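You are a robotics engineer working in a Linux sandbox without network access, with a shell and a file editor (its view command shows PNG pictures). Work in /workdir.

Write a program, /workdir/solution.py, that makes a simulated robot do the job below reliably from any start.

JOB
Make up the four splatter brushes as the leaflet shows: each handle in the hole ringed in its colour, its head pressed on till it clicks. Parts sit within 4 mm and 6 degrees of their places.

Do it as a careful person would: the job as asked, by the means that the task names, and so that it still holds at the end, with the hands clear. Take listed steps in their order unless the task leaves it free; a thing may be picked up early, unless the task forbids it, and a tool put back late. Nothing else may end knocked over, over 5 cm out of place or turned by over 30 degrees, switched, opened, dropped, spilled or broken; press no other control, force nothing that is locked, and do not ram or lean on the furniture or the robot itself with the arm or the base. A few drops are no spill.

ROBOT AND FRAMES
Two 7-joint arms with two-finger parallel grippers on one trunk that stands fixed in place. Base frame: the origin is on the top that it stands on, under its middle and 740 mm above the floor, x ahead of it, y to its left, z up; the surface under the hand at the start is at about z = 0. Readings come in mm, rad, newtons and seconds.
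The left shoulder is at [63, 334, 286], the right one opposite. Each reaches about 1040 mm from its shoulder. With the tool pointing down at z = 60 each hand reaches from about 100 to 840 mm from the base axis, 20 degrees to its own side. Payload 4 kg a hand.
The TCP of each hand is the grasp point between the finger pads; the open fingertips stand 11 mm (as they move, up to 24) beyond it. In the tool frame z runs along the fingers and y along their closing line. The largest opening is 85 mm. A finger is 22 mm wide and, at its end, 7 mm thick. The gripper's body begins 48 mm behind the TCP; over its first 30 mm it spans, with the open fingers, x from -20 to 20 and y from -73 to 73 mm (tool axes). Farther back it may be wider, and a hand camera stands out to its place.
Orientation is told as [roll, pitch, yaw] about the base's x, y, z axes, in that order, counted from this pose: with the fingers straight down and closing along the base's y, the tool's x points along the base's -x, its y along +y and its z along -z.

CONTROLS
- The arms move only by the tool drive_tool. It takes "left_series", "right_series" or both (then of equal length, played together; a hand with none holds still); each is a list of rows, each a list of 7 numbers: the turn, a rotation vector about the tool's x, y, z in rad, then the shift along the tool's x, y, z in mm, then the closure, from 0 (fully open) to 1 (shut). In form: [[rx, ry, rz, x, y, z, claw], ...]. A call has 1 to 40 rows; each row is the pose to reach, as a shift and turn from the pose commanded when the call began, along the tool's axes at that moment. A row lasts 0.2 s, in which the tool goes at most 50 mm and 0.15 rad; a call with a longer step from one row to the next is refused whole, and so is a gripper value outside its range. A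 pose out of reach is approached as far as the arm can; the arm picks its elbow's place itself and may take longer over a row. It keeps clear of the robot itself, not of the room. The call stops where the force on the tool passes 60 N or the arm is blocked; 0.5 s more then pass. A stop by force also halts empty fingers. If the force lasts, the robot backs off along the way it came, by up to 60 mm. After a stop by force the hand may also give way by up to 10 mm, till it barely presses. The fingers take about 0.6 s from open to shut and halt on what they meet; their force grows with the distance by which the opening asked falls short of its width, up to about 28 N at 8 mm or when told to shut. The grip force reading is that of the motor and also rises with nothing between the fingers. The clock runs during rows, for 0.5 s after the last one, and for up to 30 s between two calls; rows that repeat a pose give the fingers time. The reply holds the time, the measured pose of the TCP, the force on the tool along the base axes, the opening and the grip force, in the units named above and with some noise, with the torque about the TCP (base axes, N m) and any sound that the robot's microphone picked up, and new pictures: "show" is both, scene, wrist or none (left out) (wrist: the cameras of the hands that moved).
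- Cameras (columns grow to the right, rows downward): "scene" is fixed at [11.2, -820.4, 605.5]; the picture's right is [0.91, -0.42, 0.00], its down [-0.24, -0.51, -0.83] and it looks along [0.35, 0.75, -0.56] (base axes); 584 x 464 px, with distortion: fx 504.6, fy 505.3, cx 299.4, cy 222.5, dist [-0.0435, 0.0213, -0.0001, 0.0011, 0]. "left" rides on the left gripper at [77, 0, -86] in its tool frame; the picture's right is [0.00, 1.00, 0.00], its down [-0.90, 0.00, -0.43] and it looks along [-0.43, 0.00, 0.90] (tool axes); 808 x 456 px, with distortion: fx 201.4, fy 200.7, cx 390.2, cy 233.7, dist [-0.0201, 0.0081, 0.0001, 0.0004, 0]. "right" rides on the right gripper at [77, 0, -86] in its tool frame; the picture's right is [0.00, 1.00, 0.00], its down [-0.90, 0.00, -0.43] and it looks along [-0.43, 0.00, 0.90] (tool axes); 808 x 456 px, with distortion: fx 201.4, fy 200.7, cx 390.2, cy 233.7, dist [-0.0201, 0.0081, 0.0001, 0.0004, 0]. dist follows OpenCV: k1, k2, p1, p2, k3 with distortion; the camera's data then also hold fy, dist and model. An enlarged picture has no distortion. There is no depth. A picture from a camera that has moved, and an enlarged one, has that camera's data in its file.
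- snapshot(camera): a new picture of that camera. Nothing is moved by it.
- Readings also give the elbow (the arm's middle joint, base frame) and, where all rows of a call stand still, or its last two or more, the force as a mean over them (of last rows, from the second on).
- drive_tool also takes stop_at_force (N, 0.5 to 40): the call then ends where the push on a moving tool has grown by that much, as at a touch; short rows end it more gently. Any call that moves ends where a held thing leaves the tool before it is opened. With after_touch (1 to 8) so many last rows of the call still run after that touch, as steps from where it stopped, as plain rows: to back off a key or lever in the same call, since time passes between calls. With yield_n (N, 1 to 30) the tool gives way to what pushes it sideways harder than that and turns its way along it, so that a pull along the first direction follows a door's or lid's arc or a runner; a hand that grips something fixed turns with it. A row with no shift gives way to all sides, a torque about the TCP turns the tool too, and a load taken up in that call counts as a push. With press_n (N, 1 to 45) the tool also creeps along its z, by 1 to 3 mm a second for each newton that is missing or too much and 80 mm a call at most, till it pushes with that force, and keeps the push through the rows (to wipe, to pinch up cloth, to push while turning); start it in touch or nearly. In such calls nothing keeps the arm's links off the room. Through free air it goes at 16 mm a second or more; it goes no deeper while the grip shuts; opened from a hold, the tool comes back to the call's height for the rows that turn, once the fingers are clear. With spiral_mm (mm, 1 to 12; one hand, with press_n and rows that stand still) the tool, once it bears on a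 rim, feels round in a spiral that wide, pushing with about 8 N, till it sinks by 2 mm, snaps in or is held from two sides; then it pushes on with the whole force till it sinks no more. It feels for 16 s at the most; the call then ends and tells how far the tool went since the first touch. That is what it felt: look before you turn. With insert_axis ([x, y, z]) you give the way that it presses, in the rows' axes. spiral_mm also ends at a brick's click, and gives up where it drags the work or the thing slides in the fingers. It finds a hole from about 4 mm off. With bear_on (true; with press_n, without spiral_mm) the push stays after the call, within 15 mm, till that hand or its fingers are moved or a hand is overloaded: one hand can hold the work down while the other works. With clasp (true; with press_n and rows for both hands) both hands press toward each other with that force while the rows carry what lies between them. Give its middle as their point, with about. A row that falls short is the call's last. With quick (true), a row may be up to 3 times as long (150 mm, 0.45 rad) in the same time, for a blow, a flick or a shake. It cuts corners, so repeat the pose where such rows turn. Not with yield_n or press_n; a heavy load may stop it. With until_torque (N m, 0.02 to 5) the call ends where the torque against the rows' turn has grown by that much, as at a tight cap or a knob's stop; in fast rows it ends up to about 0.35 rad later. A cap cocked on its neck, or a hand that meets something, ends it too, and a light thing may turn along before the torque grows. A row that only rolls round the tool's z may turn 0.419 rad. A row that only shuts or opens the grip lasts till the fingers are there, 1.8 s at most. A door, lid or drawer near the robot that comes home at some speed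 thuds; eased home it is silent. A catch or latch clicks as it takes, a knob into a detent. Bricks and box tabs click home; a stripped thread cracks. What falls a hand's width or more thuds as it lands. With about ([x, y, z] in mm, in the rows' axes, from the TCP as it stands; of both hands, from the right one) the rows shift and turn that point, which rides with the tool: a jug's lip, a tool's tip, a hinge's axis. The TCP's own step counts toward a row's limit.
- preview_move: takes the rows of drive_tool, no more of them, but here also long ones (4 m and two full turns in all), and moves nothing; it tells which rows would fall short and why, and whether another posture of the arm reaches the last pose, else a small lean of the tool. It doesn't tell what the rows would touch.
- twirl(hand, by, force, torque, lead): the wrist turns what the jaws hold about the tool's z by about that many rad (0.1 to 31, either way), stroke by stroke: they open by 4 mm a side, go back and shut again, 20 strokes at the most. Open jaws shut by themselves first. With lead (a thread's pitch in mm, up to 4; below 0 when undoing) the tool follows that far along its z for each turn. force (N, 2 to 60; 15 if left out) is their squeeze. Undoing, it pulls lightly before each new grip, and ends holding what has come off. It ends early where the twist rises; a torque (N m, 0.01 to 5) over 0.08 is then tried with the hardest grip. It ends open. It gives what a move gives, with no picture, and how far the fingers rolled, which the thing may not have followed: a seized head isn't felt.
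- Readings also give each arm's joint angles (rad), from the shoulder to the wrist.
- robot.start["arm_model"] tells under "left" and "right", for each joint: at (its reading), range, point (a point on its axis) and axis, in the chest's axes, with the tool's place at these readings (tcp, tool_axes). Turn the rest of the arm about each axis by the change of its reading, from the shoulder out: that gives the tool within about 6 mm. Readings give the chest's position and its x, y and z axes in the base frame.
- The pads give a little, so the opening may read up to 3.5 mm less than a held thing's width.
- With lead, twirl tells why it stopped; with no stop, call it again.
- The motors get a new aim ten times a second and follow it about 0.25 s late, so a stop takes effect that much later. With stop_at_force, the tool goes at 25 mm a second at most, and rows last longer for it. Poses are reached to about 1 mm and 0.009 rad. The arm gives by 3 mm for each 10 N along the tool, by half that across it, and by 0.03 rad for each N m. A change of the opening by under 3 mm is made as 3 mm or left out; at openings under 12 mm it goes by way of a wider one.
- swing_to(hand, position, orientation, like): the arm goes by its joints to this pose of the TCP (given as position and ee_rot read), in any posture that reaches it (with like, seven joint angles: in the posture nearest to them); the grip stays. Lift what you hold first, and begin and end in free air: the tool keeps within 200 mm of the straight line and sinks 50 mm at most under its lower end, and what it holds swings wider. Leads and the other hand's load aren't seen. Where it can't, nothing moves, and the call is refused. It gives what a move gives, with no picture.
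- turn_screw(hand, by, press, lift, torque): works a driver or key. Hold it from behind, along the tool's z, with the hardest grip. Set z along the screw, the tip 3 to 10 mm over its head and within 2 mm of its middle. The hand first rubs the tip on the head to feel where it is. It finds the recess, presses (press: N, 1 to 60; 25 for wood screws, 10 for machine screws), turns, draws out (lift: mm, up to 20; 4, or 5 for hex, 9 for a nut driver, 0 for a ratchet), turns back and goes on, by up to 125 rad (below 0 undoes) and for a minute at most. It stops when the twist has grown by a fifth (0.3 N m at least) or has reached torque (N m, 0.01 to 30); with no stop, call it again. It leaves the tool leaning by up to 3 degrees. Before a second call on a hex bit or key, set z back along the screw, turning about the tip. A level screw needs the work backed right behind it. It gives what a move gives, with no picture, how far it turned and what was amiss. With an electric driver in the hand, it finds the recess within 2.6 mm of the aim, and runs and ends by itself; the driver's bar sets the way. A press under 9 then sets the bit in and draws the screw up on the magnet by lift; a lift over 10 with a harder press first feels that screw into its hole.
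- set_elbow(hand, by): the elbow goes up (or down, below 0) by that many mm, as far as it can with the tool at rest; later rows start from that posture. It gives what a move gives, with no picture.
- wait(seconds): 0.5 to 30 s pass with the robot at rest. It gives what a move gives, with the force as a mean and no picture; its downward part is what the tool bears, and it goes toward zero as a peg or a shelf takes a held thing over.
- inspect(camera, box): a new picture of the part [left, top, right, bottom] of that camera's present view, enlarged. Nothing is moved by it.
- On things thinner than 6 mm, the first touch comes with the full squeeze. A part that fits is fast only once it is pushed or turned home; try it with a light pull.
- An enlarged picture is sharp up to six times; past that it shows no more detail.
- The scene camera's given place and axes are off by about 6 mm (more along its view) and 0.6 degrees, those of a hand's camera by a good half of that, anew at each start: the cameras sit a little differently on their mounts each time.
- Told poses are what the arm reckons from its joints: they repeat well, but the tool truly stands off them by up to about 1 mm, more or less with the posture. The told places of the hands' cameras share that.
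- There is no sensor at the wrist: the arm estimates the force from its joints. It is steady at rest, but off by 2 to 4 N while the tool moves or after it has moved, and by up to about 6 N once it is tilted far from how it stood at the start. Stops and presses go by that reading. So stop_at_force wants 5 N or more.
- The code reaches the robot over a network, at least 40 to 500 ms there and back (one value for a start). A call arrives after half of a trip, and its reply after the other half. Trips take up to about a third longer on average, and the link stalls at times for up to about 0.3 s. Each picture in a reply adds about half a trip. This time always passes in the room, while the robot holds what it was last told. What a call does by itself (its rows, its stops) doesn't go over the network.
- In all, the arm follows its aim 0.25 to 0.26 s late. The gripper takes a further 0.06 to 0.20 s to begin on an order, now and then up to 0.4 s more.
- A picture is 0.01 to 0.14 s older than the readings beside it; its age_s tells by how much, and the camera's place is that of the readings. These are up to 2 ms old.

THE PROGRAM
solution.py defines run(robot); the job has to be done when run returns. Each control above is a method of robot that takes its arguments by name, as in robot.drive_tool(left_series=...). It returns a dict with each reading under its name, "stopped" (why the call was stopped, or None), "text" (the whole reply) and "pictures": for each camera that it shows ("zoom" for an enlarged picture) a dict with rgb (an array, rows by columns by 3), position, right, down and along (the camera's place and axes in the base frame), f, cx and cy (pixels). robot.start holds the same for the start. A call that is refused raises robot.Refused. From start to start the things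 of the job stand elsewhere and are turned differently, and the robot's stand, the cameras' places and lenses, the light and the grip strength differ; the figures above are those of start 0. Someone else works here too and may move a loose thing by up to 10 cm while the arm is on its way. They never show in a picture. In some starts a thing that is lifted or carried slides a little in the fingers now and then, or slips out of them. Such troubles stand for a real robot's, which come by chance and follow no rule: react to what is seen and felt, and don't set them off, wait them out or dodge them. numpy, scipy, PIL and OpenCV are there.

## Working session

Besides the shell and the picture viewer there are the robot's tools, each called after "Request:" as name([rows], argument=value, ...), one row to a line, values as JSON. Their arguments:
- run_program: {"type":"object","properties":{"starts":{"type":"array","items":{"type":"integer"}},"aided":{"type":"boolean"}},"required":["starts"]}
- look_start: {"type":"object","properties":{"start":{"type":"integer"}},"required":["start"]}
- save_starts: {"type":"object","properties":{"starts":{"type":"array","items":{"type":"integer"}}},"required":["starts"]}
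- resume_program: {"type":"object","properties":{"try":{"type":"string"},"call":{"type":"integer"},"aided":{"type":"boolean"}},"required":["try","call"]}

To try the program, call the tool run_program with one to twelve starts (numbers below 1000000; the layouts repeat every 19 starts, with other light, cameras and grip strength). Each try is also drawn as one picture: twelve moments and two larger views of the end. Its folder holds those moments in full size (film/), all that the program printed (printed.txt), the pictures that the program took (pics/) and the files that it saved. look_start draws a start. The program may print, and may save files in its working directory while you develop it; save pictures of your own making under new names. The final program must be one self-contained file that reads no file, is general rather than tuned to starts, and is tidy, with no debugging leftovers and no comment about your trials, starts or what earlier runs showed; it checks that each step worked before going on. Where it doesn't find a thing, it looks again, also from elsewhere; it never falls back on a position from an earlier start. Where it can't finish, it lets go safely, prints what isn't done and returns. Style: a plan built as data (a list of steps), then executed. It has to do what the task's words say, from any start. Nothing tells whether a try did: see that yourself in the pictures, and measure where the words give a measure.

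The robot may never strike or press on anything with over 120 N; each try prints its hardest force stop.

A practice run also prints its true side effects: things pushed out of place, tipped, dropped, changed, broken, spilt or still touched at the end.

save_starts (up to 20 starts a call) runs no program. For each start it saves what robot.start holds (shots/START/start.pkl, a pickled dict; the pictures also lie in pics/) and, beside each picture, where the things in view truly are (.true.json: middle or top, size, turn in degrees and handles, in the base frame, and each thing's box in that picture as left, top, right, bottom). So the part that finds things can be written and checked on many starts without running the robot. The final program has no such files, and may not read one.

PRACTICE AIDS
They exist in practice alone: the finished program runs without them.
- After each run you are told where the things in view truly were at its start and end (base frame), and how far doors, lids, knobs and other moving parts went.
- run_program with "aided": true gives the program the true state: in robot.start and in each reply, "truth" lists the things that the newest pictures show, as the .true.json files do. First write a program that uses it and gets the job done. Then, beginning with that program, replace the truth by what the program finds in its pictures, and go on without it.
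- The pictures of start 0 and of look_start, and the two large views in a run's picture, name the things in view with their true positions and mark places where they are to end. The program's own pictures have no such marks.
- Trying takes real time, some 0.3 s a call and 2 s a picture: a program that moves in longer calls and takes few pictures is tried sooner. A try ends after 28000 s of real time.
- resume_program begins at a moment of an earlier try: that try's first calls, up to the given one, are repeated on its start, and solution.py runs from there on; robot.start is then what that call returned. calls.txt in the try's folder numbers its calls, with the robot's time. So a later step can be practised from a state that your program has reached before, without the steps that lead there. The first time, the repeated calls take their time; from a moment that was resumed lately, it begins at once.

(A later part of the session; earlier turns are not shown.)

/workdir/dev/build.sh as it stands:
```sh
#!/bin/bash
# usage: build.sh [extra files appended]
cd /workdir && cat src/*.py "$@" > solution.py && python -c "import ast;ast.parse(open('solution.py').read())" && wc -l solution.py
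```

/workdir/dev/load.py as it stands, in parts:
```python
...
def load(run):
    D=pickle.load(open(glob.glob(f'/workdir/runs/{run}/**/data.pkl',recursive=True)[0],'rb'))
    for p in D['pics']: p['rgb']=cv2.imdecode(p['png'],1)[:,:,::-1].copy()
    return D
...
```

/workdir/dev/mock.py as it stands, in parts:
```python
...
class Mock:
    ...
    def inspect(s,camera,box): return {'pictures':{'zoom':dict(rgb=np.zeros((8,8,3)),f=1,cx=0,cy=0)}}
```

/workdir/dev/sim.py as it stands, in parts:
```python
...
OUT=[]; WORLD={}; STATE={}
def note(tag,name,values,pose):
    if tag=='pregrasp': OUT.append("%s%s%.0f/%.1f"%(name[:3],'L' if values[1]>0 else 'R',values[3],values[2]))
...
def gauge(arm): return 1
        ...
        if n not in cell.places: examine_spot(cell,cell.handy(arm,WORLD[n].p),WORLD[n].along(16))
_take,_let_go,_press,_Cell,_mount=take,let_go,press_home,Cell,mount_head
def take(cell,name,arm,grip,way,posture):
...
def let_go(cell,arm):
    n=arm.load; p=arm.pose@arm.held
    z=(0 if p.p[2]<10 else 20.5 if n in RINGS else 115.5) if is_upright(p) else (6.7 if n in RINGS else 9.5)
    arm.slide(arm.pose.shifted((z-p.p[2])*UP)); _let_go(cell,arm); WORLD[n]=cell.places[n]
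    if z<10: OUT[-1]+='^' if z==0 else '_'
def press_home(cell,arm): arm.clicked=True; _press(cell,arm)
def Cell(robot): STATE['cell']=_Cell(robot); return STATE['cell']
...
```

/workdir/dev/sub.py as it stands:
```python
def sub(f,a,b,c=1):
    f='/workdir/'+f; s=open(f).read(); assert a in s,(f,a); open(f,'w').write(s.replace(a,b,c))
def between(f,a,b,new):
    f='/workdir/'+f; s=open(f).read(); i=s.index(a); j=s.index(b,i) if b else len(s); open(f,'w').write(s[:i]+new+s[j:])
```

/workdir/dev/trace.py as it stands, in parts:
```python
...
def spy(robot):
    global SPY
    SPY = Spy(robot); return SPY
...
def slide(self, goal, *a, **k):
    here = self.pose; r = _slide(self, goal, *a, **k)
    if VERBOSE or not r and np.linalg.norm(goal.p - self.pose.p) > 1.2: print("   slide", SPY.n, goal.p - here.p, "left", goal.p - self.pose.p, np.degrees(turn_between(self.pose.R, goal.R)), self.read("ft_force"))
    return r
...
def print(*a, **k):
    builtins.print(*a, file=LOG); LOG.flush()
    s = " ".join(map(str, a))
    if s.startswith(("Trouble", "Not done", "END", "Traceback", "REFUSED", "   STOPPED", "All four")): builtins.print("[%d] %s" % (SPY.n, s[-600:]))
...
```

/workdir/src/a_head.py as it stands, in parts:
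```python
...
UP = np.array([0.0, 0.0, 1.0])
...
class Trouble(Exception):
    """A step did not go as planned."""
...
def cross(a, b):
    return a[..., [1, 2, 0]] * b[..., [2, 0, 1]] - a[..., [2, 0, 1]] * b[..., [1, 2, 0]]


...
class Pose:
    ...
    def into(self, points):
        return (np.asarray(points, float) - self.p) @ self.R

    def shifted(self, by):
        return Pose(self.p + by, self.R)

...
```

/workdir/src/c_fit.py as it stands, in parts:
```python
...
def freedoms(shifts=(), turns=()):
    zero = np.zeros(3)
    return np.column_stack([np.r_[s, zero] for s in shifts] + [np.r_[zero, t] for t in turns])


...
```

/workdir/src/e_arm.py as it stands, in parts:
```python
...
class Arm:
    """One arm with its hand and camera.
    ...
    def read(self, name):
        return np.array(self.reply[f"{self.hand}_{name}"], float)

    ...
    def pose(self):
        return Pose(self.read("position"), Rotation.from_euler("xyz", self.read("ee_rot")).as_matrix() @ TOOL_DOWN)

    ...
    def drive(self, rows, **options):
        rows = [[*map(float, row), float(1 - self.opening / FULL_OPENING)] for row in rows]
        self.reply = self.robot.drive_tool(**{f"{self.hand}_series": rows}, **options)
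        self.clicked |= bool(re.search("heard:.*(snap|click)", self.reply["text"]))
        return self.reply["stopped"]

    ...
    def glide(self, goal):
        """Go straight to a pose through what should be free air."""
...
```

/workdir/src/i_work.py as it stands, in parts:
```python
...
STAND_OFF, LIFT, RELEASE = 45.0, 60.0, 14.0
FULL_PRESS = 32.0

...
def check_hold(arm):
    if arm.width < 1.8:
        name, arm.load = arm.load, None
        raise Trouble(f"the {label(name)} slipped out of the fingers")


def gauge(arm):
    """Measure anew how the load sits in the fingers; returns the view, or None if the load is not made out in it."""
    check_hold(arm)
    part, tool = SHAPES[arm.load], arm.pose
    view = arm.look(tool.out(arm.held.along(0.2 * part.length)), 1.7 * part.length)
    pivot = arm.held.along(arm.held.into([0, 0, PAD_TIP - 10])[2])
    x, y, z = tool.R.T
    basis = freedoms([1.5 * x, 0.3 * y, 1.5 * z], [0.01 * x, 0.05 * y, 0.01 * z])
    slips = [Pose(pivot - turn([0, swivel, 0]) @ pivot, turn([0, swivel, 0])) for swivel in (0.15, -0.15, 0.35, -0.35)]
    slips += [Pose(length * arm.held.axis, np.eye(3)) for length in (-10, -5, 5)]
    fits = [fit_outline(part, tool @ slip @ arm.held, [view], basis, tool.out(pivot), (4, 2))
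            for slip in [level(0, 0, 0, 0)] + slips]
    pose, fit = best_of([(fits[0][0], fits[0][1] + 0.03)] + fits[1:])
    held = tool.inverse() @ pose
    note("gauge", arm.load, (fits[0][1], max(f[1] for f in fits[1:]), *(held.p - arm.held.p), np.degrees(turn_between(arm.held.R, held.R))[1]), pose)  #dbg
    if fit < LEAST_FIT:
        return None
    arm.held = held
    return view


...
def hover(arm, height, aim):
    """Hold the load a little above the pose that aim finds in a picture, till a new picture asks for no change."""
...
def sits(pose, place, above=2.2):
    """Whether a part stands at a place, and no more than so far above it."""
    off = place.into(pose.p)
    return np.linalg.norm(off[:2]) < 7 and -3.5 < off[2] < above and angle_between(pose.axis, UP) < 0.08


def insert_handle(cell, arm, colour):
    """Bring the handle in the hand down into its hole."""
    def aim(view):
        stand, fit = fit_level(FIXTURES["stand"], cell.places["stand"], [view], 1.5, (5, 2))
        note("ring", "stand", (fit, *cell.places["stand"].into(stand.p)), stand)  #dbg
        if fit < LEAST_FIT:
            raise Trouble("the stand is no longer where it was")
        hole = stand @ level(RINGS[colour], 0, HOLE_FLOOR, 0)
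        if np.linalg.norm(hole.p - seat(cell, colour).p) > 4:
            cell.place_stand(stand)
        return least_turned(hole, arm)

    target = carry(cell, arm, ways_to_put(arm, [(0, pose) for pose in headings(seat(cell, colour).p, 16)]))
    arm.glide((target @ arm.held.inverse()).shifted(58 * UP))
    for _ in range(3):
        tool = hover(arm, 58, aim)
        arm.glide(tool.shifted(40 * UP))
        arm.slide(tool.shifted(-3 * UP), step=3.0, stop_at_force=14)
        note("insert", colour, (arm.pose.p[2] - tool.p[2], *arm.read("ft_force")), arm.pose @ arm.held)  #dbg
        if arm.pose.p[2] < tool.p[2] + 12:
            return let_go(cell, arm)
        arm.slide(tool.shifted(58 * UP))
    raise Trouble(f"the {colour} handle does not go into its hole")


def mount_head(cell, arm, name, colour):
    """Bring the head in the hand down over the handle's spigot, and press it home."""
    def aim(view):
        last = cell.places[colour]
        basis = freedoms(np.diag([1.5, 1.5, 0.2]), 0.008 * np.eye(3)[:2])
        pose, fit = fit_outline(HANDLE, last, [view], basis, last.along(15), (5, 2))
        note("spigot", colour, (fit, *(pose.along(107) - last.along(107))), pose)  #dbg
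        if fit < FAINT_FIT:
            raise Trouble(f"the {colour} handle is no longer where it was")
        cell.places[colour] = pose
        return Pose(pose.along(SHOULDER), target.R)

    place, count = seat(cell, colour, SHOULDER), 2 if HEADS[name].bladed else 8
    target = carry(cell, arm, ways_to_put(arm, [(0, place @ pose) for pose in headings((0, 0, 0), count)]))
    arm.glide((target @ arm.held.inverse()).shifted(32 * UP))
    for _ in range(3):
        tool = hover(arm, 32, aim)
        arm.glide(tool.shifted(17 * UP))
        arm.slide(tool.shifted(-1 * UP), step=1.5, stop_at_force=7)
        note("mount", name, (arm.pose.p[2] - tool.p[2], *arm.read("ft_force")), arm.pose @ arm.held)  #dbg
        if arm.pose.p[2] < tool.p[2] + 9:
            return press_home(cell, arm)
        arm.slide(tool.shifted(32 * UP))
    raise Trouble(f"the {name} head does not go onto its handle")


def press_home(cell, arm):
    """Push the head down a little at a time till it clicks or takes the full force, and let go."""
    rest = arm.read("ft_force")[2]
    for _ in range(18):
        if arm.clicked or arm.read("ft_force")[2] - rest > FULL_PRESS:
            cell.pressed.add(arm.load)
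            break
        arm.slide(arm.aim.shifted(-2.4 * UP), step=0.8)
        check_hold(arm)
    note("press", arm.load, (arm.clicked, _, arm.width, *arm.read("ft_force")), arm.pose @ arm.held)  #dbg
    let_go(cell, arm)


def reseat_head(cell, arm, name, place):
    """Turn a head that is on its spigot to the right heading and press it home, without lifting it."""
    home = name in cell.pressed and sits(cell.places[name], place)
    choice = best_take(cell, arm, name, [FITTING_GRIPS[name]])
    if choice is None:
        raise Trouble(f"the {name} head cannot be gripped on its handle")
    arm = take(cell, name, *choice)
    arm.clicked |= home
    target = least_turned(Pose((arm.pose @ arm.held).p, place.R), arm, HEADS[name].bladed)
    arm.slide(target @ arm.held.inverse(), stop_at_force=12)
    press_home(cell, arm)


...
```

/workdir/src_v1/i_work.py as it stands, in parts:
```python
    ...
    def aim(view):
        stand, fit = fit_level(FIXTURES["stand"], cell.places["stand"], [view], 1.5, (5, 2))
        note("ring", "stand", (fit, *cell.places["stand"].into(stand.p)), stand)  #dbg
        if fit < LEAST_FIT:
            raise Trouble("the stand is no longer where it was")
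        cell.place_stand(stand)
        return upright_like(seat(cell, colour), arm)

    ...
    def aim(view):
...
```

```bash
cd /workdir/runs; for d in 030_start0 030_start2 030_start3; do echo == $d; grep -E "gauge (flat|fan|round|stencil)|mount|press|Trouble|spigot" $d/log.txt | cut -c1-170 | tail -42; done
```

```text
== 030_start0
[223 p62 597s] gauge flat [ 0.4   0.38  0.06 -0.09  0.06 -0.36] at [ 469.8 -179.9   77.4] tilt 0.3 yaw 179.7 err [-0.2 -0.9 -0.6] true tilt 1 yaw -2.0
[246 p67 655s] gauge flat [ 0.35  0.35 -0.23  0.06 -0.52 -0.27] at [ 338.8 -184.4  175.7] tilt 0.2 yaw 77.6 err [-0.2 -0.4 -0.3] true tilt 1 yaw -102.0
[246 p67 655s] spigot red [ 0.3   0.9  -0.45  0.02] at [ 339.5 -183.9   73.5] tilt 0.7 yaw 90.1 err [ 0.5 -0.9 -0.5] true tilt 0 yaw -5.0
[248 p67 660s] mount flat [ 5.11 -0.6   0.9  -0.6 ] at [ 340.2 -183.7  148. ] tilt 0.4 yaw 77.4 err [ 0.2 -0.7  0. ] true tilt 1 yaw -102.0
[252 p67 666s] press flat [ 1.   4.   4.9 -0.5  0.   8.4] at [ 340.7 -182.3  142.6] tilt 0.7 yaw 77.5 err [ 0.7 -0.3 -0.4] true tilt 1 yaw -102.0
[286 p75 752s] gauge stencil [0.28 0.28 0.43 0.02 0.59 2.72] at [ 249.8 -279.    75.7] tilt 2.9 yaw 44.9 err [ 0.8  1.  -0.3] true tilt 3 yaw 144.0
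[320 p80 830s] gauge stencil [ 0.36  0.37 -0.2   0.12  0.55  0.05] at [ 352.  -126.   172.5] tilt 0.2 yaw 77.5 err [ 0.  -1.  -0.5] true tilt 1 yaw 177.0
[320 p80 830s] spigot blue [ 0.27 -0.25  0.72  0.02] at [ 353.2 -125.8   73. ] tilt 1.1 yaw -23.0 err [ 0.2 -1.8 -1. ] true tilt 0 yaw -126.0
[323 p80 835s] mount stencil [ 5.83 -2.2  -1.4   2.  ] at [ 353.4 -124.7  146.2] tilt 0.5 yaw 77.0 err [-0.6 -0.7 -0.8] true tilt 0 yaw 176.0
[328 p80 843s] press stencil [ 1.   5.  18.  -1.5 -1.3 10.3] at [ 353.7 -125.9  140.5] tilt 0.4 yaw 77.1 err [-0.3 -0.9 -0.5] true tilt 0 yaw 176.0
[361 p88 931s] gauge fan [ 0.43  0.44 -0.3   0.06  0.05  1.96] at [ 530.  -500.6   59.8] tilt 88.0 yaw -92.6 err [-0.  -0.6 -0.2] true tilt 88 yaw -93.0
[389 p93 1004s] gauge fan [ 0.32  0.35  2.65  0.48 -2.59  2.38] at [ 528.3 -501.3   80.7] tilt 2.2 yaw 135.0 err [-1.7 -2.3  2.7] true tilt 2 yaw 138.0
[413 p98 1067s] gauge fan [ 0.44  0.46  0.36  0.39 -0.82  0.67] at [365.6 -66.9 175.5] tilt 0.7 yaw -102.6 err [ 0.6 -0.9 -0.5] true tilt 1 yaw -102.0
[413 p98 1067s] spigot black [0.3  1.31 0.07 0.03] at [366.8 -66.9  73.6] tilt 0.6 yaw -44.9 err [ 0.8 -1.9 -0.4] true tilt 0 yaw -144.0
[415 p98 1071s] mount fan [ 7.34 -0.7   0.9  -1.5 ] at [367.3 -67.2 150.2] tilt 0.3 yaw -102.5 err [ 0.3 -1.2  0.2] true tilt 1 yaw -102.0
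[420 p98 1079s] press fan [ 1.   5.   4.1 -0.5  0.   8.3] at [368.6 -65.6 142.8] tilt 0.1 yaw -102.5 err [ 0.6 -0.6 -0.2] true tilt 1 yaw -102.0
[463 p106 1189s] gauge round [ 0.33  0.3   0.1  -0.17  0.76  1.73] at [ 529.8 -500.3   78.8] tilt 1.8 yaw 135.1 err [-0.2 -0.3 -0.2] true tilt 2 yaw -146.0
[488 p111 1256s] gauge round [ 0.47  0.49  0.39 -0.06 -0.4   0.08] at [379.4  -8.3 177.3] tilt 0.1 yaw 167.3 err [ 1.4 -0.3  0.3] true tilt 0 yaw -113.0
[488 p111 1256s] spigot yellow [0.28 1.21 0.26 0.01] at [380.5  -7.5  73.4] tilt 0.5 yaw -22.6 err [ 0.5 -0.5 -0.6] true tilt 0 yaw -118.0
[490 p111 1261s] mount round [ 5.02  0.4   2.3  -0.8 ] at [381.8  -7.  149.6] tilt 0.2 yaw 167.3 err [ 0.8 -1.   0.6] true tilt 0 yaw -113.0
[494 p111 1267s] press round [ 1.   4.  10.4 -0.7  2.3  9.6] at [381.1  -6.9 144.5] tilt 0.1 yaw 167.4 err [ 1.1 -0.9  0.5] true tilt 0 yaw -112.0
== 030_start2
[226 p62 591s] gauge flat [ 0.25  0.27  0.08  0.02 -0.18  0.67] at [ 509.8 -320.2   77.6] tilt 0.7 yaw 179.9 err [-0.2 -0.2 -0.4] true tilt 2 yaw -177.0
[249 p67 646s] gauge flat [ 0.33  0.34  0.23  0.02 -0.65  0.63] at [381.5   7.9 175.9] tilt 1.0 yaw 161.2 err [ 0.5 -0.1 -0.1] true tilt 1 yaw 161.0
[249 p67 646s] spigot red [ 0.3   1.11 -0.96  0.03] at [382.    7.9  74.4] tilt 0.4 yaw 113.1 err [ 1.  -1.1  0.4] true tilt 0 yaw 16.0
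[251 p67 651s] mount flat [ 4.38 -0.9  -0.1   1.7 ] at [381.9   7.8 148.1] tilt 0.5 yaw 161.2 err [ 0.9 -0.2  0.1] true tilt 0 yaw 161.0
[255 p67 657s] press flat [ 1.   4.   5.  -0.5 -1.2  8.9] at [383.6   8.5 142.8] tilt 0.6 yaw 161.2 err [ 0.6 -0.5 -0.2] true tilt 0 yaw 161.0
[285 p75 733s] gauge stencil [ 0.41  0.42 -0.09  0.14  0.26 -0.1 ] at [ 510.8 -318.8   75.4] tilt 0.1 yaw 179.8 err [ 0.8  0.2 -1.6] true tilt 0 yaw -90.0
[312 p80 799s] gauge stencil [ 0.47  0.46  0.48  0.16 -0.65 -0.  ] at [324.   28.6 174.4] tilt 0.5 yaw -108.7 err [0.  0.6 0.4] true tilt 1 yaw -20.0
[312 p80 799s] spigot blue [0.29 0.54 0.82 0.02] at [324.5  28.6  73.6] tilt 0.5 yaw 113.3 err [ 0.5  0.6 -0.4] true tilt 0 yaw 18.0
[314 p80 804s] mount stencil [ 5.29 -0.9  -0.8   1.3 ] at [324.8  29.5 146.3] tilt 0.3 yaw -108.7 err [0.8 0.5 0.3] true tilt 0 yaw -20.0
[318 p80 810s] press stencil [ 1.   4.  18.5 -1.1 -2.  10.1] at [324.8  29.9 141.2] tilt 0.2 yaw -108.5 err [0.8 0.9 0.2] true tilt 0 yaw -19.0
[354 p88 903s] gauge fan [ 0.29  0.27  0.16 -0.12 -0.01 -0.06] at [450.2 119.2  77.7] tilt 0.2 yaw -0.1 err [ 0.2  0.2 -1.3] true tilt 1 yaw -8.0
[381 p93 966s] gauge fan [ 0.47  0.45  0.37 -0.51  0.41 -0.71] at [267.1  47.2 174.8] tilt 1.0 yaw -18.7 err [-0.9  1.2  1.8] true tilt 1 yaw -18.0
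[381 p93 966s] spigot black [0.35 0.35 0.39 0.03] at [267.5  47.5  73.5] tilt 0.2 yaw 135.1 err [ 0.5  0.5 -0.5] true tilt 0 yaw 37.0
[383 p93 971s] mount fan [ 7.55 -1.6  -1.5   0.6 ] at [268.9  48.4 150.3] tilt 0.2 yaw -18.6 err [-0.1  0.4  2.3] true tilt 1 yaw -18.0
[385 p94 972s] gauge fan [ 0.47  0.41  0.01 -0.13 -0.04 -0.14] at [267.5  47.8 175.1] tilt 0.1 yaw -18.5 err [-0.5  0.8  2.1] true tilt 1 yaw -18.0
[385 p94 972s] spigot black [ 0.26 -1.99  0.66 -0.01] at [265.6  47.9  73.5] tilt 0.3 yaw 135.1 err [ -2.4   0.9 -24.5] true tilt 0 yaw 37.0
[387 p94 976s] mount fan [ 7.7 -0.6 -0.6  0.1] at [266.4  48.7 150.4] tilt 0.3 yaw -18.6 err [-0.6  0.7  2.4] true tilt 1 yaw -18.0
[389 p95 977s] gauge fan [ 0.47  0.4   0.02 -0.01 -0.06 -0.02] at [265.5  48.1 174.6] tilt 0.3 yaw -18.5 err [-0.5  1.1  2.6] true tilt 1 yaw -18.0
[389 p95 977s] spigot black [ 0.24 -2.05  0.87 -0.01] at [263.8  48.8  73.5] tilt 0.2 yaw 135.1 err [ -3.2   1.8 -23.5] true tilt 1 yaw 37.0
[391 p95 982s] mount fan [ 7.97  0.   -0.1   0.3 ] at [264.5  50.  150.7] tilt 0.2 yaw -18.6 err [-0.5  1.   1.7] true tilt 1 yaw -18.0
Trouble while trying to press the fan head onto the black handle: the fan head does not go onto its handle
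[403 p99 1007s] gauge fan [ 0.49  0.41 -0.01 -0.12 -0.07 -0.01] at [268.3  46.1 174.3] tilt 0.2 yaw 161.1 err [2.3 0.1 2.3] true tilt 0 yaw 161.0
[403 p99 1007s] spigot black [ 0.19  3.78 -2.33 -0.01] at [267.1  46.7  73.4] tilt 0.3 yaw 135.1 err [  0.1   0.7 -23.6] true tilt 1 yaw -143.0
[406 p99 1011s] mount fan [11.26 -1.4  -1.6   0.1 ] at [268.   47.4 153.9] tilt 0.1 yaw 161.4 err [2.  0.4 4.9] true tilt 1 yaw 162.0
[408 p100 1012s] gauge fan [ 0.45  0.47  0.92 -0.22  1.34 -0.18] at [268.   46.6 173.4] tilt 0.4 yaw 161.4 err [ 3.  -0.4  4.4] true tilt 1 yaw 162.0
[408 p100 1012s] spigot black [ 0.22  1.82  0.05 -0.01] at [268.8  46.9  73.4] tilt 0.5 yaw 135.1 err [  2.8  -0.1 -20.6] true tilt 1 yaw -142.0
[410 p100 1016s] mount fan [ 9.95  0.1  -0.1  -0.1 ] at [268.7  47.6 152.6] tilt 0.4 yaw 161.4 err [ 2.7 -0.4  4.6] true tilt 1 yaw 162.0
[412 p101 1017s] gauge fan [ 0.5   0.48 -0.28  0.03  0.63 -0.09] at [268.8  46.  174.3] tilt 0.4 yaw 161.4 err [ 2.8 -0.   4.3] true tilt 1 yaw 162.0
[412 p101 1017s] spigot black [ 0.24  0.5  -1.    0.  ] at [269.4  46.   73.4] tilt 0.5 yaw 135.1 err [  2.4   0.  -22.6] true tilt 1 yaw -143.0
[414 p101 1021s] mount fan [ 9.32 -2.1  -0.3   1.8 ] at [270.1  45.6 152. ] tilt 0.4 yaw 161.4 err [ 3.1 -0.4  4. ] true tilt 1 yaw 162.0
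Trouble while trying to press the fan head onto the black handle: the fan head does not go onto its handle
Trouble while trying to press the fan head onto the black handle: the swing was refused: it found no way there; nothing moved
Trouble while trying to press the fan head onto the black handle: the right hand was stopped: stopped in row 3 (right hand): the force on the tool changed by as much as w
Trouble while trying to press the fan head onto the black handle: the right hand was stopped: stopped in row 3 (right hand): the force on the tool changed by as much as w
Trouble while trying to press the fan head onto the black handle: the right hand was stopped: stopped in row 2 (right hand): the force on the tool changed by as much as w
Trouble while trying to press the fan head onto the black handle: the right hand was stopped: stopped in row 3 (right hand): the force on the tool changed by as much as w
Not done: press the fan head onto the black handle
Not done: press the round head onto the yellow handle
== 030_start3
Trouble while trying to press the flat head onto the red handle: the swing was stopped: stopped (right hand): the held thing left the tool; the commanded pose is now the 
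Trouble while trying to press the flat head onto the red handle: the right hand was stopped: stopped in row 4 (right hand): the held thing left the tool; the commanded po
[325 p101 870s] gauge flat [ 0.42  0.41  0.26 -0.01 -0.2   0.15] at [ 510.3 -319.    78. ] tilt 0.6 yaw 0.0 err [-0.7  1.  -0. ] true tilt 1 yaw -3.0
Trouble while trying to press the flat head onto the red handle: the swing was stopped: stopped (right hand): the held thing left the tool; the commanded pose is now the 
[383 p117 1004s] gauge flat [ 0.37  0.36  0.09  0.18 -0.56  0.79] at [376.1 142.1 175.2] tilt 0.8 yaw 35.2 err [0.1 0.1 0.2] true tilt 0 yaw 35.0
[383 p117 1004s] spigot red [ 0.33 -0.31 -0.33  0.01] at [375.7 142.   73.5] tilt 0.6 yaw 135.0 err [-0.3 -0.  -0.5] true tilt 0 yaw 35.0
[385 p117 1009s] mount flat [ 6.05  0.9  -2.8   1.4 ] at [374.9 142.  149. ] tilt 0.4 yaw 35.2 err [-0.1 -0.  -0. ] true tilt 0 yaw 35.0
[391 p117 1017s] press flat [ 1.   6.   4.8  0.1 -0.8 13.6] at [375.9 143.9 143.1] tilt 0.5 yaw 35.3 err [-0.1 -0.1  0.1] true tilt 1 yaw 35.0
[423 p125 1108s] gauge stencil [ 0.35  0.34  0.11  0.25 -1.39 -0.03] at [429.6  18.6  76.6] tilt 0.9 yaw 135.1 err [ 0.6 -1.4 -0.4] true tilt 2 yaw -141.0
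[454 p130 1172s] gauge stencil [ 0.35  0.35 -0.07  0.13 -0.1  -0.09] at [326.8 106.9 173. ] tilt 0.1 yaw -144.6 err [ 0.8 -0.1 -0. ] true tilt 0 yaw -72.0
[454 p130 1172s] spigot blue [ 0.27 -0.06  0.39  0.02] at [327.2 107.3  73.5] tilt 1.0 yaw 134.2 err [ 1.2  0.3 -0.5] true tilt 0 yaw 39.0
[456 p130 1176s] mount stencil [ 4.91  0.1  -1.2   0.8 ] at [325.9 108.3 145.8] tilt 0.2 yaw -144.6 err [-0.1  0.3 -0.2] true tilt 0 yaw -72.0
[461 p130 1183s] press stencil [ 1.   5.  17.7  0.1 -0.1  9.3] at [326.5 108.4 140.4] tilt 0.3 yaw -144.6 err [ 0.5  0.4 -0.6] true tilt 0 yaw -72.0
[493 p138 1270s] gauge fan [ 0.25  0.3  -2.09 -0.21  5.62  5.5 ] at [ 511.  -401.1   72.9] tilt 5.7 yaw -0.1 err [ 1.  -1.1 -4.1] true tilt 8 yaw -3.0
Trouble while trying to press the fan head onto the black handle: the swing was stopped: stopped (right hand): the held thing left the tool; the commanded pose is now the
[574 p162 1472s] gauge fan [ 0.36  0.34 -0.47  0.43  0.32  1.76] at [ 509.8 -320.3   76.5] tilt 1.7 yaw -179.8 err [ 0.8 -0.3 -0.5] true tilt 2 yaw 176.0
[598 p167 1526s] gauge fan [ 0.45  0.46  0.08 -0.08 -0.57  0.04] at [277.8  72.6 175.6] tilt 0.4 yaw -144.7 err [-0.2  0.6 -0.4] true tilt 1 yaw -145.0
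[598 p167 1526s] spigot black [0.3  0.06 0.4  0.02] at [278.3  71.9  73.7] tilt 0.3 yaw 134.8 err [ 0.3 -0.1 -0.3] true tilt 0 yaw 35.0
[600 p167 1531s] mount fan [ 5.11  0.3  -0.6   1.5 ] at [278.1  72.9 148. ] tilt 0.5 yaw -144.8 err [ 0.1 -0.1  0. ] true tilt 1 yaw -145.0
[605 p167 1538s] press fan [ 1.   5.   4.1  0.  -1.3 12.8] at [278.4  73.4 142.6] tilt 0.4 yaw -144.9 err [ 0.4  0.4 -0.4] true tilt 0 yaw -145.0
[633 p175 1611s] gauge round [ 0.33  0.29 -0.4   0.21  0.09  0.28] at [ 510.3 -319.6   79. ] tilt 0.4 yaw 0.2 err [0.3 0.4 0. ] true tilt 1 yaw -114.0
[659 p180 1678s] gauge round [ 0.49  0.49  0.48  0.5  -0.23  0.26] at [229.4  37.2 177.7] tilt 0.7 yaw -144.9 err [0.4 0.2 0.7] true tilt 1 yaw 101.0
[659 p180 1678s] spigot yellow [ 0.29 -0.41  0.4   0.01] at [229.   36.5  73.8] tilt 0.8 yaw 135.1 err [-0.  -0.5 -0.2] true tilt 0 yaw 36.0
[662 p180 1683s] mount round [ 4.63 -0.1  -0.9   2.1 ] at [228.8  37.5 149.6] tilt 0.0 yaw -145.0 err [-0.2 -0.5  0.6] true tilt 1 yaw 101.0
[666 p180 1689s] press round [ 1.   4.   9.9  1.4 -0.9  8.9] at [229.7  38.6 144.6] tilt 0.4 yaw -144.9 err [ 0.7 -0.4  0.6] true tilt 1 yaw 101.0
```

```bash
cd /workdir; cat dev/x1.py; sed -n 376,388p runs/030_start2/calls.txt | cut -c1-250
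```

```text
def run(robot):
    robot = spy(robot); robot.last = robot.start
    arm = Arm.__new__(Arm); arm.robot, arm.hand, arm.reply, arm.opening = robot, "right", robot.start, 0.0
    arm.aim = p0 = arm.pose; out = []; sten = robot.start["t"] < 800
    heard = lambda: [l for l in arm.reply["text"].splitlines() if "heard" in l]
    for a in (3, 8, 10, 14, 21, 27, 30, 34, 38, 44):
        arm.grip(30); arm.slide(p0.shifted((a - 6) * UP), 5); arm.grip(0); out.append((a, arm.width))
    print(out)
    a = 11 if sten else 31; arm.grip(30); arm.slide(p0.shifted((a - 6) * UP), 5); arm.grip(0); z0 = arm.pose.p[2]
    for i in range(16):
        arm.drive([[0, 0, 0, 0, 0, 2.5]] * 3)
        print(i + 1, "a %.1f" % (arm.pose.p[2] - z0 + a), arm.read("ft_force"), arm.width, arm.read("gripper_force"), heard())
        if arm.read("ft_force")[2] > 35: break
376 956.9 s drive_tool
377 958.3 s drive_tool
378 961.3 s drive_tool
379 963.6 s swing_to
380 966.5 s drive_tool
381 966.6 s inspect
382 968.1 s drive_tool
383 970.9 s drive_tool
384 972.0 s drive_tool
385 972.1 s inspect
386 973.6 s drive_tool
387 976.4 s drive_tool
388 977.4 s drive_tool
```

```bash
cd /workdir; cat > dev/x2.py <<'E'

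def run(robot):
    robot = spy(robot); robot.last = robot.start
    arm = Arm.__new__(Arm); arm.robot, arm.hand, arm.reply, arm.opening = robot, "right", robot.start, 0.0
    arm.clicked = False
    arm.aim = p0 = arm.pose; z0 = p0.p[2] - 17
    tr = lambda: [(n, SPY.T[n]["centre"], SPY.T[n]["tilt"]) for n in ("fan", "black")]
    def look(): robot.inspect(camera="right", box=[300, 100, 500, 300]); return tr()
    builtins.print(look())
    for d in (6, 4.5, 3.5, 2.5):
        top = p0.shifted(d * p0.R[:, 0]); arm.slide(top, 1.0); builtins.print("d", d, look())
        s = arm.slide(top.shifted(-18 * UP), step=1.5, stop_at_force=7)
        builtins.print(" stop", "%.1f" % (arm.pose.p[2] - z0), arm.read("ft_force"), look())
        rest = arm.read("ft_force")[2]
        for i in range(10):
            arm.slide(arm.aim.shifted(-2.4 * UP), step=0.8)
            builtins.print("   %.1f" % (arm.pose.p[2] - z0), arm.read("ft_force"), arm.width, arm.clicked)
            if arm.clicked or arm.read("ft_force")[2] - rest > 22 or arm.pose.p[2] - z0 < -6: break
        builtins.print(look())
        if arm.clicked: break
        arm.slide(top)
E
dev/build.sh dev/trace.py dev/x2.py
```

```text
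1727 solution.py
```

Request:
resume_program(try="030_start2", call=382, aided=true)

```text
start 2: the program ran to its end; ended at 1015 s after 44 calls; force stops 0; side effects: head fan is still touched; picture: runs/031_start2/film.png
truly, at the start (base frame, mm): brush stand middle [296.0, 37.0, 26.0], turned 162.0 degrees; red brush handle middle [422.0, 378.0, 25.0], turned 174.0 degrees; blue brush handle middle [318.0, 388.0, 25.0], turned 174.0 degrees; black brush handle middle [473.0, 373.0, 25.0], turned 174.0 degrees; yellow brush handle middle [370.0, 383.0, 25.0], turned 174.0 degrees; flat brush head middle [384.0, -228.0, 13.0], turned 58.0 degrees; stencil brush head middle [307.0, -102.0, 17.0], turned 63.0 degrees; fan brush head middle [314.0, -173.0, 14.0], turned -102.0 degrees; round brush head middle [488.0, -142.0, 9.0], turned -49.0 degrees; handle board middle [395.0, 380.0, 13.0], turned -96.0 degrees; brush head board middle [385.0, -155.0, 9.0], turned -90.0 degrees; brush leaflet middle [633.0, 88.0, 133.0], turned -89.0 degrees
truly, at the end (base frame, mm): brush stand middle [296.0, 37.0, 26.0], turned 162.0 degrees; red brush handle middle [381.0, 9.0, 74.0], turned 16.0 degrees; blue brush handle middle [324.0, 28.0, 74.0], turned 19.0 degrees; black brush handle middle [268.0, 47.0, 74.0], turned 38.0 degrees; yellow brush handle middle [210.0, 66.0, 74.0], turned 35.0 degrees; flat brush head middle [381.0, 9.0, 143.0], turned 161.0 degrees; stencil brush head middle [325.0, 28.0, 141.0], turned -19.0 degrees; fan brush head middle [270.0, 49.0, 161.0], turned -19.0 degrees; round brush head middle [488.0, -141.0, 9.0], turned -49.0 degrees; brush head board middle [385.0, -155.0, 9.0], turned -90.0 degrees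; brush leaflet middle [633.0, 88.0, 133.0], turned -89.0 degrees; handle board middle [397.0, 380.0, 13.0], turned -96.0 degrees
[('fan', [269.0, 47.0, 158.0], 1), ('black', [267.0, 47.0, 74.0], 0)]
d 6 [('fan', [264.0, 50.0, 158.0], 1), ('black', [267.0, 47.0, 74.0], 0)]
 stop 14.3 [-1.4 -0.9  0.7] [('fan', [264.0, 50.0, 155.0], 1), ('black', [267.0, 47.0, 74.0], 0)]
   14.2 [-1.5 -0.4  4.4] 3.6 False
   14.1 [-1.8 -0.8 10.3] 3.6 False
   14.3 [-1.8 -0.4 14.3] 3.6 False
   13.9 [-1.9 -0.3 17.3] 3.6 False
   12.0 [-4.2 -0.2 18.7] 3.6 False
   10.4 [-6.3  0.6 22. ] 3.6 False
   8.5 [-8.7  0.7 23.4] 4.0 False
[('fan', [263.0, 52.0, 151.0], 20), ('black', [271.0, 46.0, 73.0], 5)]
d 4.5 [('fan', [267.0, 48.0, 160.0], 19), ('black', [267.0, 47.0, 74.0], 0)]
 stop 13.6 [-0.6  0.   0.1] [('fan', [267.0, 49.0, 156.0], 19), ('black', [267.0, 47.0, 74.0], 0)]
   13.5 [-0.4  0.   4.6] 3.6 False
   13.4 [-0.3 -0.1  8.3] 3.6 False
   13.1 [-0.5 -0.7 14.1] 3.6 False
   13.0 [-0.6 -0.5 18.1] 3.6 False
   12.9 [-0.8 -0.5 21.8] 3.6 False
   12.1 [-2.  -0.6 25. ] 4.0 False
[('fan', [270.0, 52.0, 156.0], 25), ('black', [270.0, 48.0, 73.0], 3)]
d 3.5 [('fan', [269.0, 48.0, 160.0], 25), ('black', [267.0, 46.0, 74.0], 0)]
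 stop -1.2 [-0.2 -0.6  0.9] [('fan', [269.0, 48.0, 142.0], 25), ('black', [266.0, 47.0, 74.0], 3)]
   -3.2 [ 0.1 -0.8  1.5] 4.0 False
   -4.9 [ 1.3 -0.6  3.3] 4.0 False
   -6.7 [ 2.4 -1.5  4.3] 4.0 False
[('fan', [270.0, 49.0, 137.0], 26), ('black', [265.0, 47.0, 74.0], 4)]
d 2.5 [('fan', [269.0, 48.0, 160.0], 26), ('black', [268.0, 47.0, 74.0], 0)]
 stop -1.4 [-0.5 -1.3  0.6] [('fan', [270.0, 48.0, 142.0], 26), ('black', [266.0, 47.0, 74.0], 2)]
   -3.3 [-0.1 -1.3  0.7] 4.0 False
   -6.0 [ 0.  -0.7  1.4] 4.0 False
   -6.4 [ 0.9 -2.3  9.4] 4.0 False
[('fan', [270.0, 48.0, 137.0], 26), ('black', [265.0, 47.0, 73.0], 3)]
```

```bash
cd /workdir; cat > dev/x2.py <<'E'

def run(robot):
    robot = spy(robot); robot.last = robot.start
    arm = Arm.__new__(Arm); arm.robot, arm.hand, arm.reply, arm.opening = robot, "right", robot.start, 0.0
    arm.clicked = False
    arm.aim = p0 = arm.pose; z0 = p0.p[2] - 17
    tr = lambda: [(n, SPY.T[n]["centre"], SPY.T[n]["tilt"]) for n in ("fan", "black")]
    def look(): robot.inspect(camera="right", box=[300, 100, 500, 300]); return tr()
    builtins.print(look())
    for d in (DD,):
        top = p0.shifted(d * p0.R[:, 0]); arm.slide(top, 1.0); builtins.print("d", d, look())
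        s = arm.slide(top.shifted(-18 * UP), step=1.5, stop_at_force=7)
        builtins.print(" stop", "%.1f" % (arm.pose.p[2] - z0), arm.read("ft_force"), look())
        arm.drive(np.zeros((3, 6)), press_n=20, spiral_mm=5)
        builtins.print(arm.reply["text"][:900])
        builtins.print("   %.1f" % (arm.pose.p[2] - z0), p0.into(arm.pose.p), arm.read("ft_force"), arm.width, arm.clicked, look())
DD = 5.5
E
dev/build.sh dev/trace.py dev/x2.py
```

```text
1723 solution.py
```

Request:
resume_program(try="030_start2", call=382, aided=true)

```text
start 2: the program ran to its end; ended at 989 s after 7 calls; force stops 0; side effects: head fan is still touched; picture: runs/032_start2/film.png
truly, at the start (base frame, mm): brush stand middle [296.0, 37.0, 26.0], turned 162.0 degrees; red brush handle middle [422.0, 378.0, 25.0], turned 174.0 degrees; blue brush handle middle [318.0, 388.0, 25.0], turned 174.0 degrees; black brush handle middle [473.0, 373.0, 25.0], turned 174.0 degrees; yellow brush handle middle [370.0, 383.0, 25.0], turned 174.0 degrees; flat brush head middle [384.0, -228.0, 13.0], turned 58.0 degrees; stencil brush head middle [307.0, -102.0, 17.0], turned 63.0 degrees; fan brush head middle [314.0, -173.0, 14.0], turned -102.0 degrees; round brush head middle [488.0, -142.0, 9.0], turned -49.0 degrees; handle board middle [395.0, 380.0, 13.0], turned -96.0 degrees; brush head board middle [385.0, -155.0, 9.0], turned -90.0 degrees; brush leaflet middle [633.0, 88.0, 133.0], turned -89.0 degrees
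truly, at the end (base frame, mm): brush stand middle [296.0, 37.0, 26.0], turned 162.0 degrees; red brush handle middle [381.0, 9.0, 74.0], turned 16.0 degrees; blue brush handle middle [324.0, 28.0, 74.0], turned 19.0 degrees; black brush handle middle [269.0, 46.0, 74.0], turned 40.0 degrees; yellow brush handle middle [210.0, 66.0, 74.0], turned 35.0 degrees; flat brush head middle [381.0, 9.0, 143.0], turned 161.0 degrees; stencil brush head middle [325.0, 28.0, 141.0], turned -19.0 degrees; fan brush head middle [251.0, 53.0, 142.0], turned -20.0 degrees; brush head board middle [385.0, -155.0, 9.0], turned -90.0 degrees; brush leaflet middle [633.0, 88.0, 133.0], turned -89.0 degrees; handle board middle [397.0, 380.0, 13.0], turned -96.0 degrees
[('fan', [269.0, 47.0, 158.0], 1), ('black', [267.0, 47.0, 74.0], 0)]
d 5.5 [('fan', [264.0, 49.0, 158.0], 1), ('black', [267.0, 47.0, 74.0], 0)]
 stop 14.3 [-1.5 -1.1 -0.3] [('fan', [264.0, 49.0, 155.0], 1), ('black', [267.0, 47.0, 74.0], 0)]
[6]    STOPPED 6 drive_tool stopped in row 3 (right hand): it sank and bears again, or is held from two sides; the commanded pose is now the measured one
t: 988.5
left_position: [259.6, 639.9, 420.1]
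left_ee_rot: [-0.002, 0.0, 1.002]
left_ft_force: [-0.2, 0.0, 0.3]
left_mean force: [-0.18, -0.04, 0.27]
left_moment: [-0.11, -0.06, 0.08]
left_grip_width: 84.8
left_gripper_force: 0.0
left_joint angles: [0.017, 0.276, 1.398, 1.382, 2.866, -1.707, 0.333]
left_elbow: [181.0, 338.0, 688.9]
right_position: [245.2, 55.4, 170.2]
right_ee_rot: [0.005, 0.004, -0.331]
right_ft_force: [-2.0, -0.5, 1.9]
right_mean force: [-2.06, -0.35, 8.71]
right_moment: [0.17, -0.2, -0.03]
right_grip_width: 3.6
right_gripper_force: 26.1
right_joint angles: [1.655, 0.506, 0.777, 1.806, 2.721, -0.997, -1.04]
right_elbow: [49.9, -121.8, 652.0]
right joints allow a turn about the tool's z of: [2.269, -4.363]
the right tool went since the first touch: [-19.6, 4.8, -15.7]
chest position: [0.0, 0.1, 285.7]
chest axes: [[1.0, 0.0, 0.0], [0.0, 1.0, 0.0], [0.0, 0.0, 1.0]]
stopp
   -1.5 [24.88 -0.72 18.79] [-2.  -0.5  1.9] 3.6 False [('fan', [251.0, 53.0, 142.0], 50), ('black', [269.0, 46.0, 74.0], 3)]
```

```bash
cd /workdir; sed -i 's/^DD = .*/DD = 0.0/' dev/x2.py; dev/build.sh dev/trace.py dev/x2.py
```

```text
1723 solution.py
```

Request:
resume_program(try="030_start2", call=382, aided=true)

```text
start 2: the program ran to its end; ended at 990 s after 7 calls; force stops 0; side effects: head fan is still touched; picture: runs/033_start2/film.png
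truly, at the start (base frame, mm): brush stand middle [296.0, 37.0, 26.0], turned 162.0 degrees; red brush handle middle [422.0, 378.0, 25.0], turned 174.0 degrees; blue brush handle middle [318.0, 388.0, 25.0], turned 174.0 degrees; black brush handle middle [473.0, 373.0, 25.0], turned 174.0 degrees; yellow brush handle middle [370.0, 383.0, 25.0], turned 174.0 degrees; flat brush head middle [384.0, -228.0, 13.0], turned 58.0 degrees; stencil brush head middle [307.0, -102.0, 17.0], turned 63.0 degrees; fan brush head middle [314.0, -173.0, 14.0], turned -102.0 degrees; round brush head middle [488.0, -142.0, 9.0], turned -49.0 degrees; handle board middle [395.0, 380.0, 13.0], turned -96.0 degrees; brush head board middle [385.0, -155.0, 9.0], turned -90.0 degrees; brush leaflet middle [633.0, 88.0, 133.0], turned -89.0 degrees
truly, at the end (base frame, mm): brush stand middle [296.0, 37.0, 26.0], turned 162.0 degrees; red brush handle middle [381.0, 9.0, 74.0], turned 16.0 degrees; blue brush handle middle [324.0, 28.0, 74.0], turned 19.0 degrees; black brush handle middle [267.0, 48.0, 73.0], turned 42.0 degrees; yellow brush handle middle [210.0, 66.0, 74.0], turned 35.0 degrees; flat brush head middle [381.0, 9.0, 143.0], turned 161.0 degrees; stencil brush head middle [325.0, 28.0, 141.0], turned -19.0 degrees; fan brush head middle [265.0, 50.0, 147.0], turned -19.0 degrees; brush head board middle [385.0, -155.0, 9.0], turned -90.0 degrees; brush leaflet middle [633.0, 88.0, 133.0], turned -89.0 degrees; handle board middle [397.0, 380.0, 13.0], turned -96.0 degrees
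[('fan', [269.0, 47.0, 158.0], 1), ('black', [267.0, 47.0, 74.0], 0)]
d 0.0 [('fan', [269.0, 47.0, 158.0], 1), ('black', [267.0, 47.0, 74.0], 0)]
 stop 7.8 [-1.5 -0.8  0.6] [('fan', [270.0, 48.0, 148.0], 1), ('black', [268.0, 48.0, 74.0], 1)]
t: 989.4
left_position: [259.6, 639.9, 420.2]
left_ee_rot: [-0.002, 0.0, 1.002]
left_ft_force: [-0.2, 0.0, 0.3]
left_mean force: [-0.18, -0.04, 0.27]
left_moment: [-0.12, -0.05, 0.09]
left_grip_width: 84.8
left_gripper_force: 0.1
left_joint angles: [0.017, 0.276, 1.398, 1.382, 2.866, -1.707, 0.333]
left_elbow: [181.0, 338.0, 688.9]
right_position: [265.4, 50.8, 177.3]
right_ee_rot: [0.014, 0.011, -0.332]
right_ft_force: [-0.3, -2.5, 8.2]
right_mean force: [-1.06, -1.06, 7.43]
right_moment: [0.18, -0.3, 0.06]
right_grip_width: 3.6
right_gripper_force: 25.4
right_joint angles: [1.6, 0.501, 0.777, 1.785, 2.717, -1.018, -0.99]
right_elbow: [61.0, -124.1, 653.0]
right joints allow a turn about the tool's z of: [2.443, -4.363]
the right tool went since the first touch: [-4.4, 2.3, -1.9]
chest position: [0.0, 0.1, 285.7]
chest axes: [[1.0, 0.0, 0.0001], [0.0, 1.0, 0.0], [-0.0001, 0.0, 1.0]]
   5.6 [ 4.37  1.6  11.47] [-0.3 -2.5  8.2] 3.6 False [('fan', [265.0, 50.0, 147.0], 1), ('black', [267.0, 48.0, 73.0], 2)]
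```

```bash
cd /workdir; python - <<'E'
exec(open('/workdir/dev/sub.py').read())
between('src/i_work.py','''    for _ in range(3):
        tool = hover(arm, 32, aim)''','def reseat_head','''    tool = hover(arm, 32, aim)
    arm.glide(tool.shifted(17 * UP))
    arm.slide(tool.shifted(-1 * UP), step=1.5, stop_at_force=7)
    note("mount", name, (arm.pose.p[2] - tool.p[2], *arm.read("ft_force")), arm.pose @ arm.held)  #dbg
    maybe_on_rim = arm.pose.p[2] > tool.p[2] + 9.3
    press(arm, LIGHT_PRESS if maybe_on_rim else FULL_PRESS)
    if not (arm.clicked or gauge(arm) and sits(arm.pose @ arm.held, place)):
        raise Trouble(f"the {name} head did not click onto its handle")
    cell.pressed.add(name)
    let_go(cell, arm)


def press(arm, force):
    """Push the head in the hand down a little at a time, till it clicks, takes this force or has gone too far."""
    rest, deepest = arm.read("ft_force")[2], arm.pose.p[2] - 12
    for _ in range(16):
        if arm.clicked or arm.read("ft_force")[2] - rest > force or arm.pose.p[2] < deepest:
            break
        arm.slide(arm.aim.shifted(-2.4 * UP), step=0.8)
        check_hold(arm)
    note("press", arm.load, (arm.clicked, _, arm.width, *arm.read("ft_force")), arm.pose @ arm.held)  #dbg


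''')
sub('src/i_work.py','''    press_home(cell, arm)


def pick_up''','''    press(arm, FULL_PRESS)
    cell.pressed.add(name)
    let_go(cell, arm)


def pick_up''')
sub('src/i_work.py','FULL_PRESS = 32.0','LIGHT_PRESS, FULL_PRESS = 17.0, 32.0')
sub('src/i_work.py','''    x, y, z = tool.R.T
    basis = freedoms([1.5 * x, 0.3 * y, 1.5 * z], [0.01 * x, 0.05 * y, 0.01 * z])
''','''    (x, y, z), along = tool.R.T, tool.R @ arm.held.axis
    basis = freedoms([2.0 * along, 0.3 * y, 0.8 * cross(along, y)], [0.01 * x, 0.05 * y, 0.01 * z])
''')
sub('dev/sim.py','_take,_let_go,_press,_Cell,_mount=take,let_go,press_home,Cell,mount_head','_take,_let_go,_Cell,_mount=take,let_go,Cell,mount_head')
sub('dev/sim.py','def press_home(cell,arm): arm.clicked=True; _press(cell,arm)','def press(arm,f): arm.clicked=True')
sub('dev/sim.py',"    if z<10: OUT[-1]+='^' if z==0 else '_'","    if z<10: OUT[-1]+=('^' if z==0 else '_')+('(%.0f,%.0f)'%tuple(WORLD[n].p[:2]) if os.environ.get('V') else '')")
E
cat dev/load.py; cd dev; V=1 python sim.py 0 0 15 | cut -c1-600; python - <<'E'
import pickle,numpy as np
np.set_printoptions(precision=0,suppress=True)
W=pickle.load(open('/workdir/dev/worlds.pk','rb'))
for i in W: print(i,*[(n[:2],p[0][:2],round(np.degrees(np.arctan2(p[1][1,0],p[1][0,0])))) for n,p in W[i].items() if n in('stand','rack','board','leaflet')])
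E
```

```text
import pickle,glob,cv2,numpy as np
def load(run):
    D=pickle.load(open(glob.glob(f'/workdir/runs/{run}/**/data.pkl',recursive=True)[0],'rb'))
    for p in D['pics']: p['rgb']=cv2.imdecode(p['png'],1)[:,:,::-1].copy()
    return D
RUNS=['004_start0','004_start1']+[f'005_start{i}' for i in [2,3,5,9,10,12,13,14,15,16,17]]
def ortho(p,c,half,mm=.5,z=12):
    n=int(2*half/mm); g=(np.arange(n)-n/2)*mm
    X=c[0]-g[:,None]+0*g[None]; Y=c[1]-g[None]+0*g[:,None]
    P=np.stack([X,Y,0*X+z],-1)-p['position']
    w=P@p['along']; u=p['f']*(P@p['right'])/w+p['cx']; v=p['f']*(P@p['down'])/w+p['cy']
    return cv2.remap(p['rgb'],u.astype('f4'),v.astype('f4'),cv2.INTER_LINEAR)
 0 redL45/0.4 bluL45/0.4 blaL45/0.4 yelL45/0.4 flaR60/0.4^(470,-160) flaR0/0.0 steL60/2.5^(250,-280) steR70/6.4_(556,-501) steR60/0.0^(530,-500) steR0/0.0 fanR90/5.0_(558,-501) fanR60/0.0^(530,-500) fanR0/0.0 rouR60/0.4^(530,-500) rouR0/0.0 | sw218 hi323 17s
15 redL45/0.4 bluL52/0.7 blaL52/0.7 yelL45/0.4 flaR90/5.0_(447,-58) flaR60/0.0^(350,-80) flaR0/0.0 steR60/0.0^(490,-460) steR0/0.0 
      trying to press the fan head onto the black handle: no free way for the arm fanL60/4.6^(250,-140) fanL0/2.5 rouR40/3.5^(430,-120) rouR0/0.0 | sw215 hi264 23s
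0 ('st', array([359., -95.]), 77) ('bo', array([ 405., -382.]), -64) ('le', array([556., -31.]), -3) ('ra', array([390., 163.]), -112)
1 ('st', array([200., 101.]), 126) ('le', array([453.,  10.]), 2) ('bo', array([ 285., -182.]), -98) ('ra', array([267., 396.]), -112)
2 ('st', array([296.,  37.]), 162) ('ra', array([395., 380.]), -96) ('bo', array([ 385., -155.]), -90) ('le', array([537.,  86.]), 1)
3 ('st', array([302.,  90.]), -144) ('ra', array([420., 363.]), -79) ('bo', array([ 385., -155.]), -90) ('le', array([559.,  28.]), 2)
4 ('st', array([387.,  33.]), 39) ('ra', array([359., 304.]), -102) ('le', array([544.,  25.]), 1) ('bo', array([ 377., -243.]), -101)
5 ('st', array([227.,  22.]), 26) ('le', array([ 479., -106.]), 2) ('ra', array([361., 253.]), -108) ('bo', array([ 337., -344.]), -93)
6 ('st', array([323.,  -8.]), 78) ('ra', array([407., 279.]), -97) ('le', array([ 520., -107.]), 10) ('bo', array([ 385., -255.]), -90)
7 ('st', array([342.,   4.]), -178) ('bo', array([ 387., -291.]), -71) ('ra', array([375., 254.]), -95) ('le', array([531., -82.]), 2)
8 ('st', array([274., -45.]), 179) ('ra', array([377., 215.]), -113) ('le', array([ 476., -172.]), 2) ('bo', array([ 342., -305.]), -91)
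9 ('st', array([248., -10.]), -131) ('le', array([442., -59.]), 0) ('bo', array([ 281., -242.]), -92) ('ra', array([308., 285.]), -103)
10 ('st', array([263.,  93.]), -165) ('ra', array([390., 306.]), -108) ('le', array([546.,  60.]), 3) ('bo', array([ 385., -205.]), -90)
11 ('st', array([ 312., -110.]), -173) ('bo', array([ 331., -374.]), -99) ('le', array([ 493., -105.]), -2) ('ra', array([351., 183.]), -88)
12 ('st', array([285., -12.]), -11) ('le', array([496., -93.]), 3) ('bo', array([ 338., -279.]), -78) ('ra', array([298., 276.]), -122)
13 ('st', array([ 300., -151.]), 29) ('le', array([468., -69.]), 1) ('bo', array([ 259., -354.]), -93) ('ra', array([288., 160.]), -89)
14 ('st', array([301., -20.]), -115) ('le', array([ 544., -130.]), -5) ('bo', array([ 398., -295.]), -103) ('ra', array([346., 251.]), -108)
15 ('st', array([292.,  42.]), -146) ('le', array([522., -57.]), 3) ('ra', array([384., 304.]), -97) ('bo', array([ 381., -299.]), -80)
16 ('st', array([405., -55.]), -45) ('bo', array([ 378., -300.]), -90) ('ra', array([393., 212.]), -87) ('le', array([541., -88.]), -1)
17 ('st', array([ 382., -104.]), -98) ('ra', array([338., 198.]), -102) ('le', array([ 517., -107.]), -2) ('bo', array([ 319., -380.]), -77)
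18 ('st', array([337., -56.]), 45) ('bo', array([ 391., -288.]), -90) ('le', array([549.,  40.]), 4) ('ra', array([389., 254.]), -96)
```

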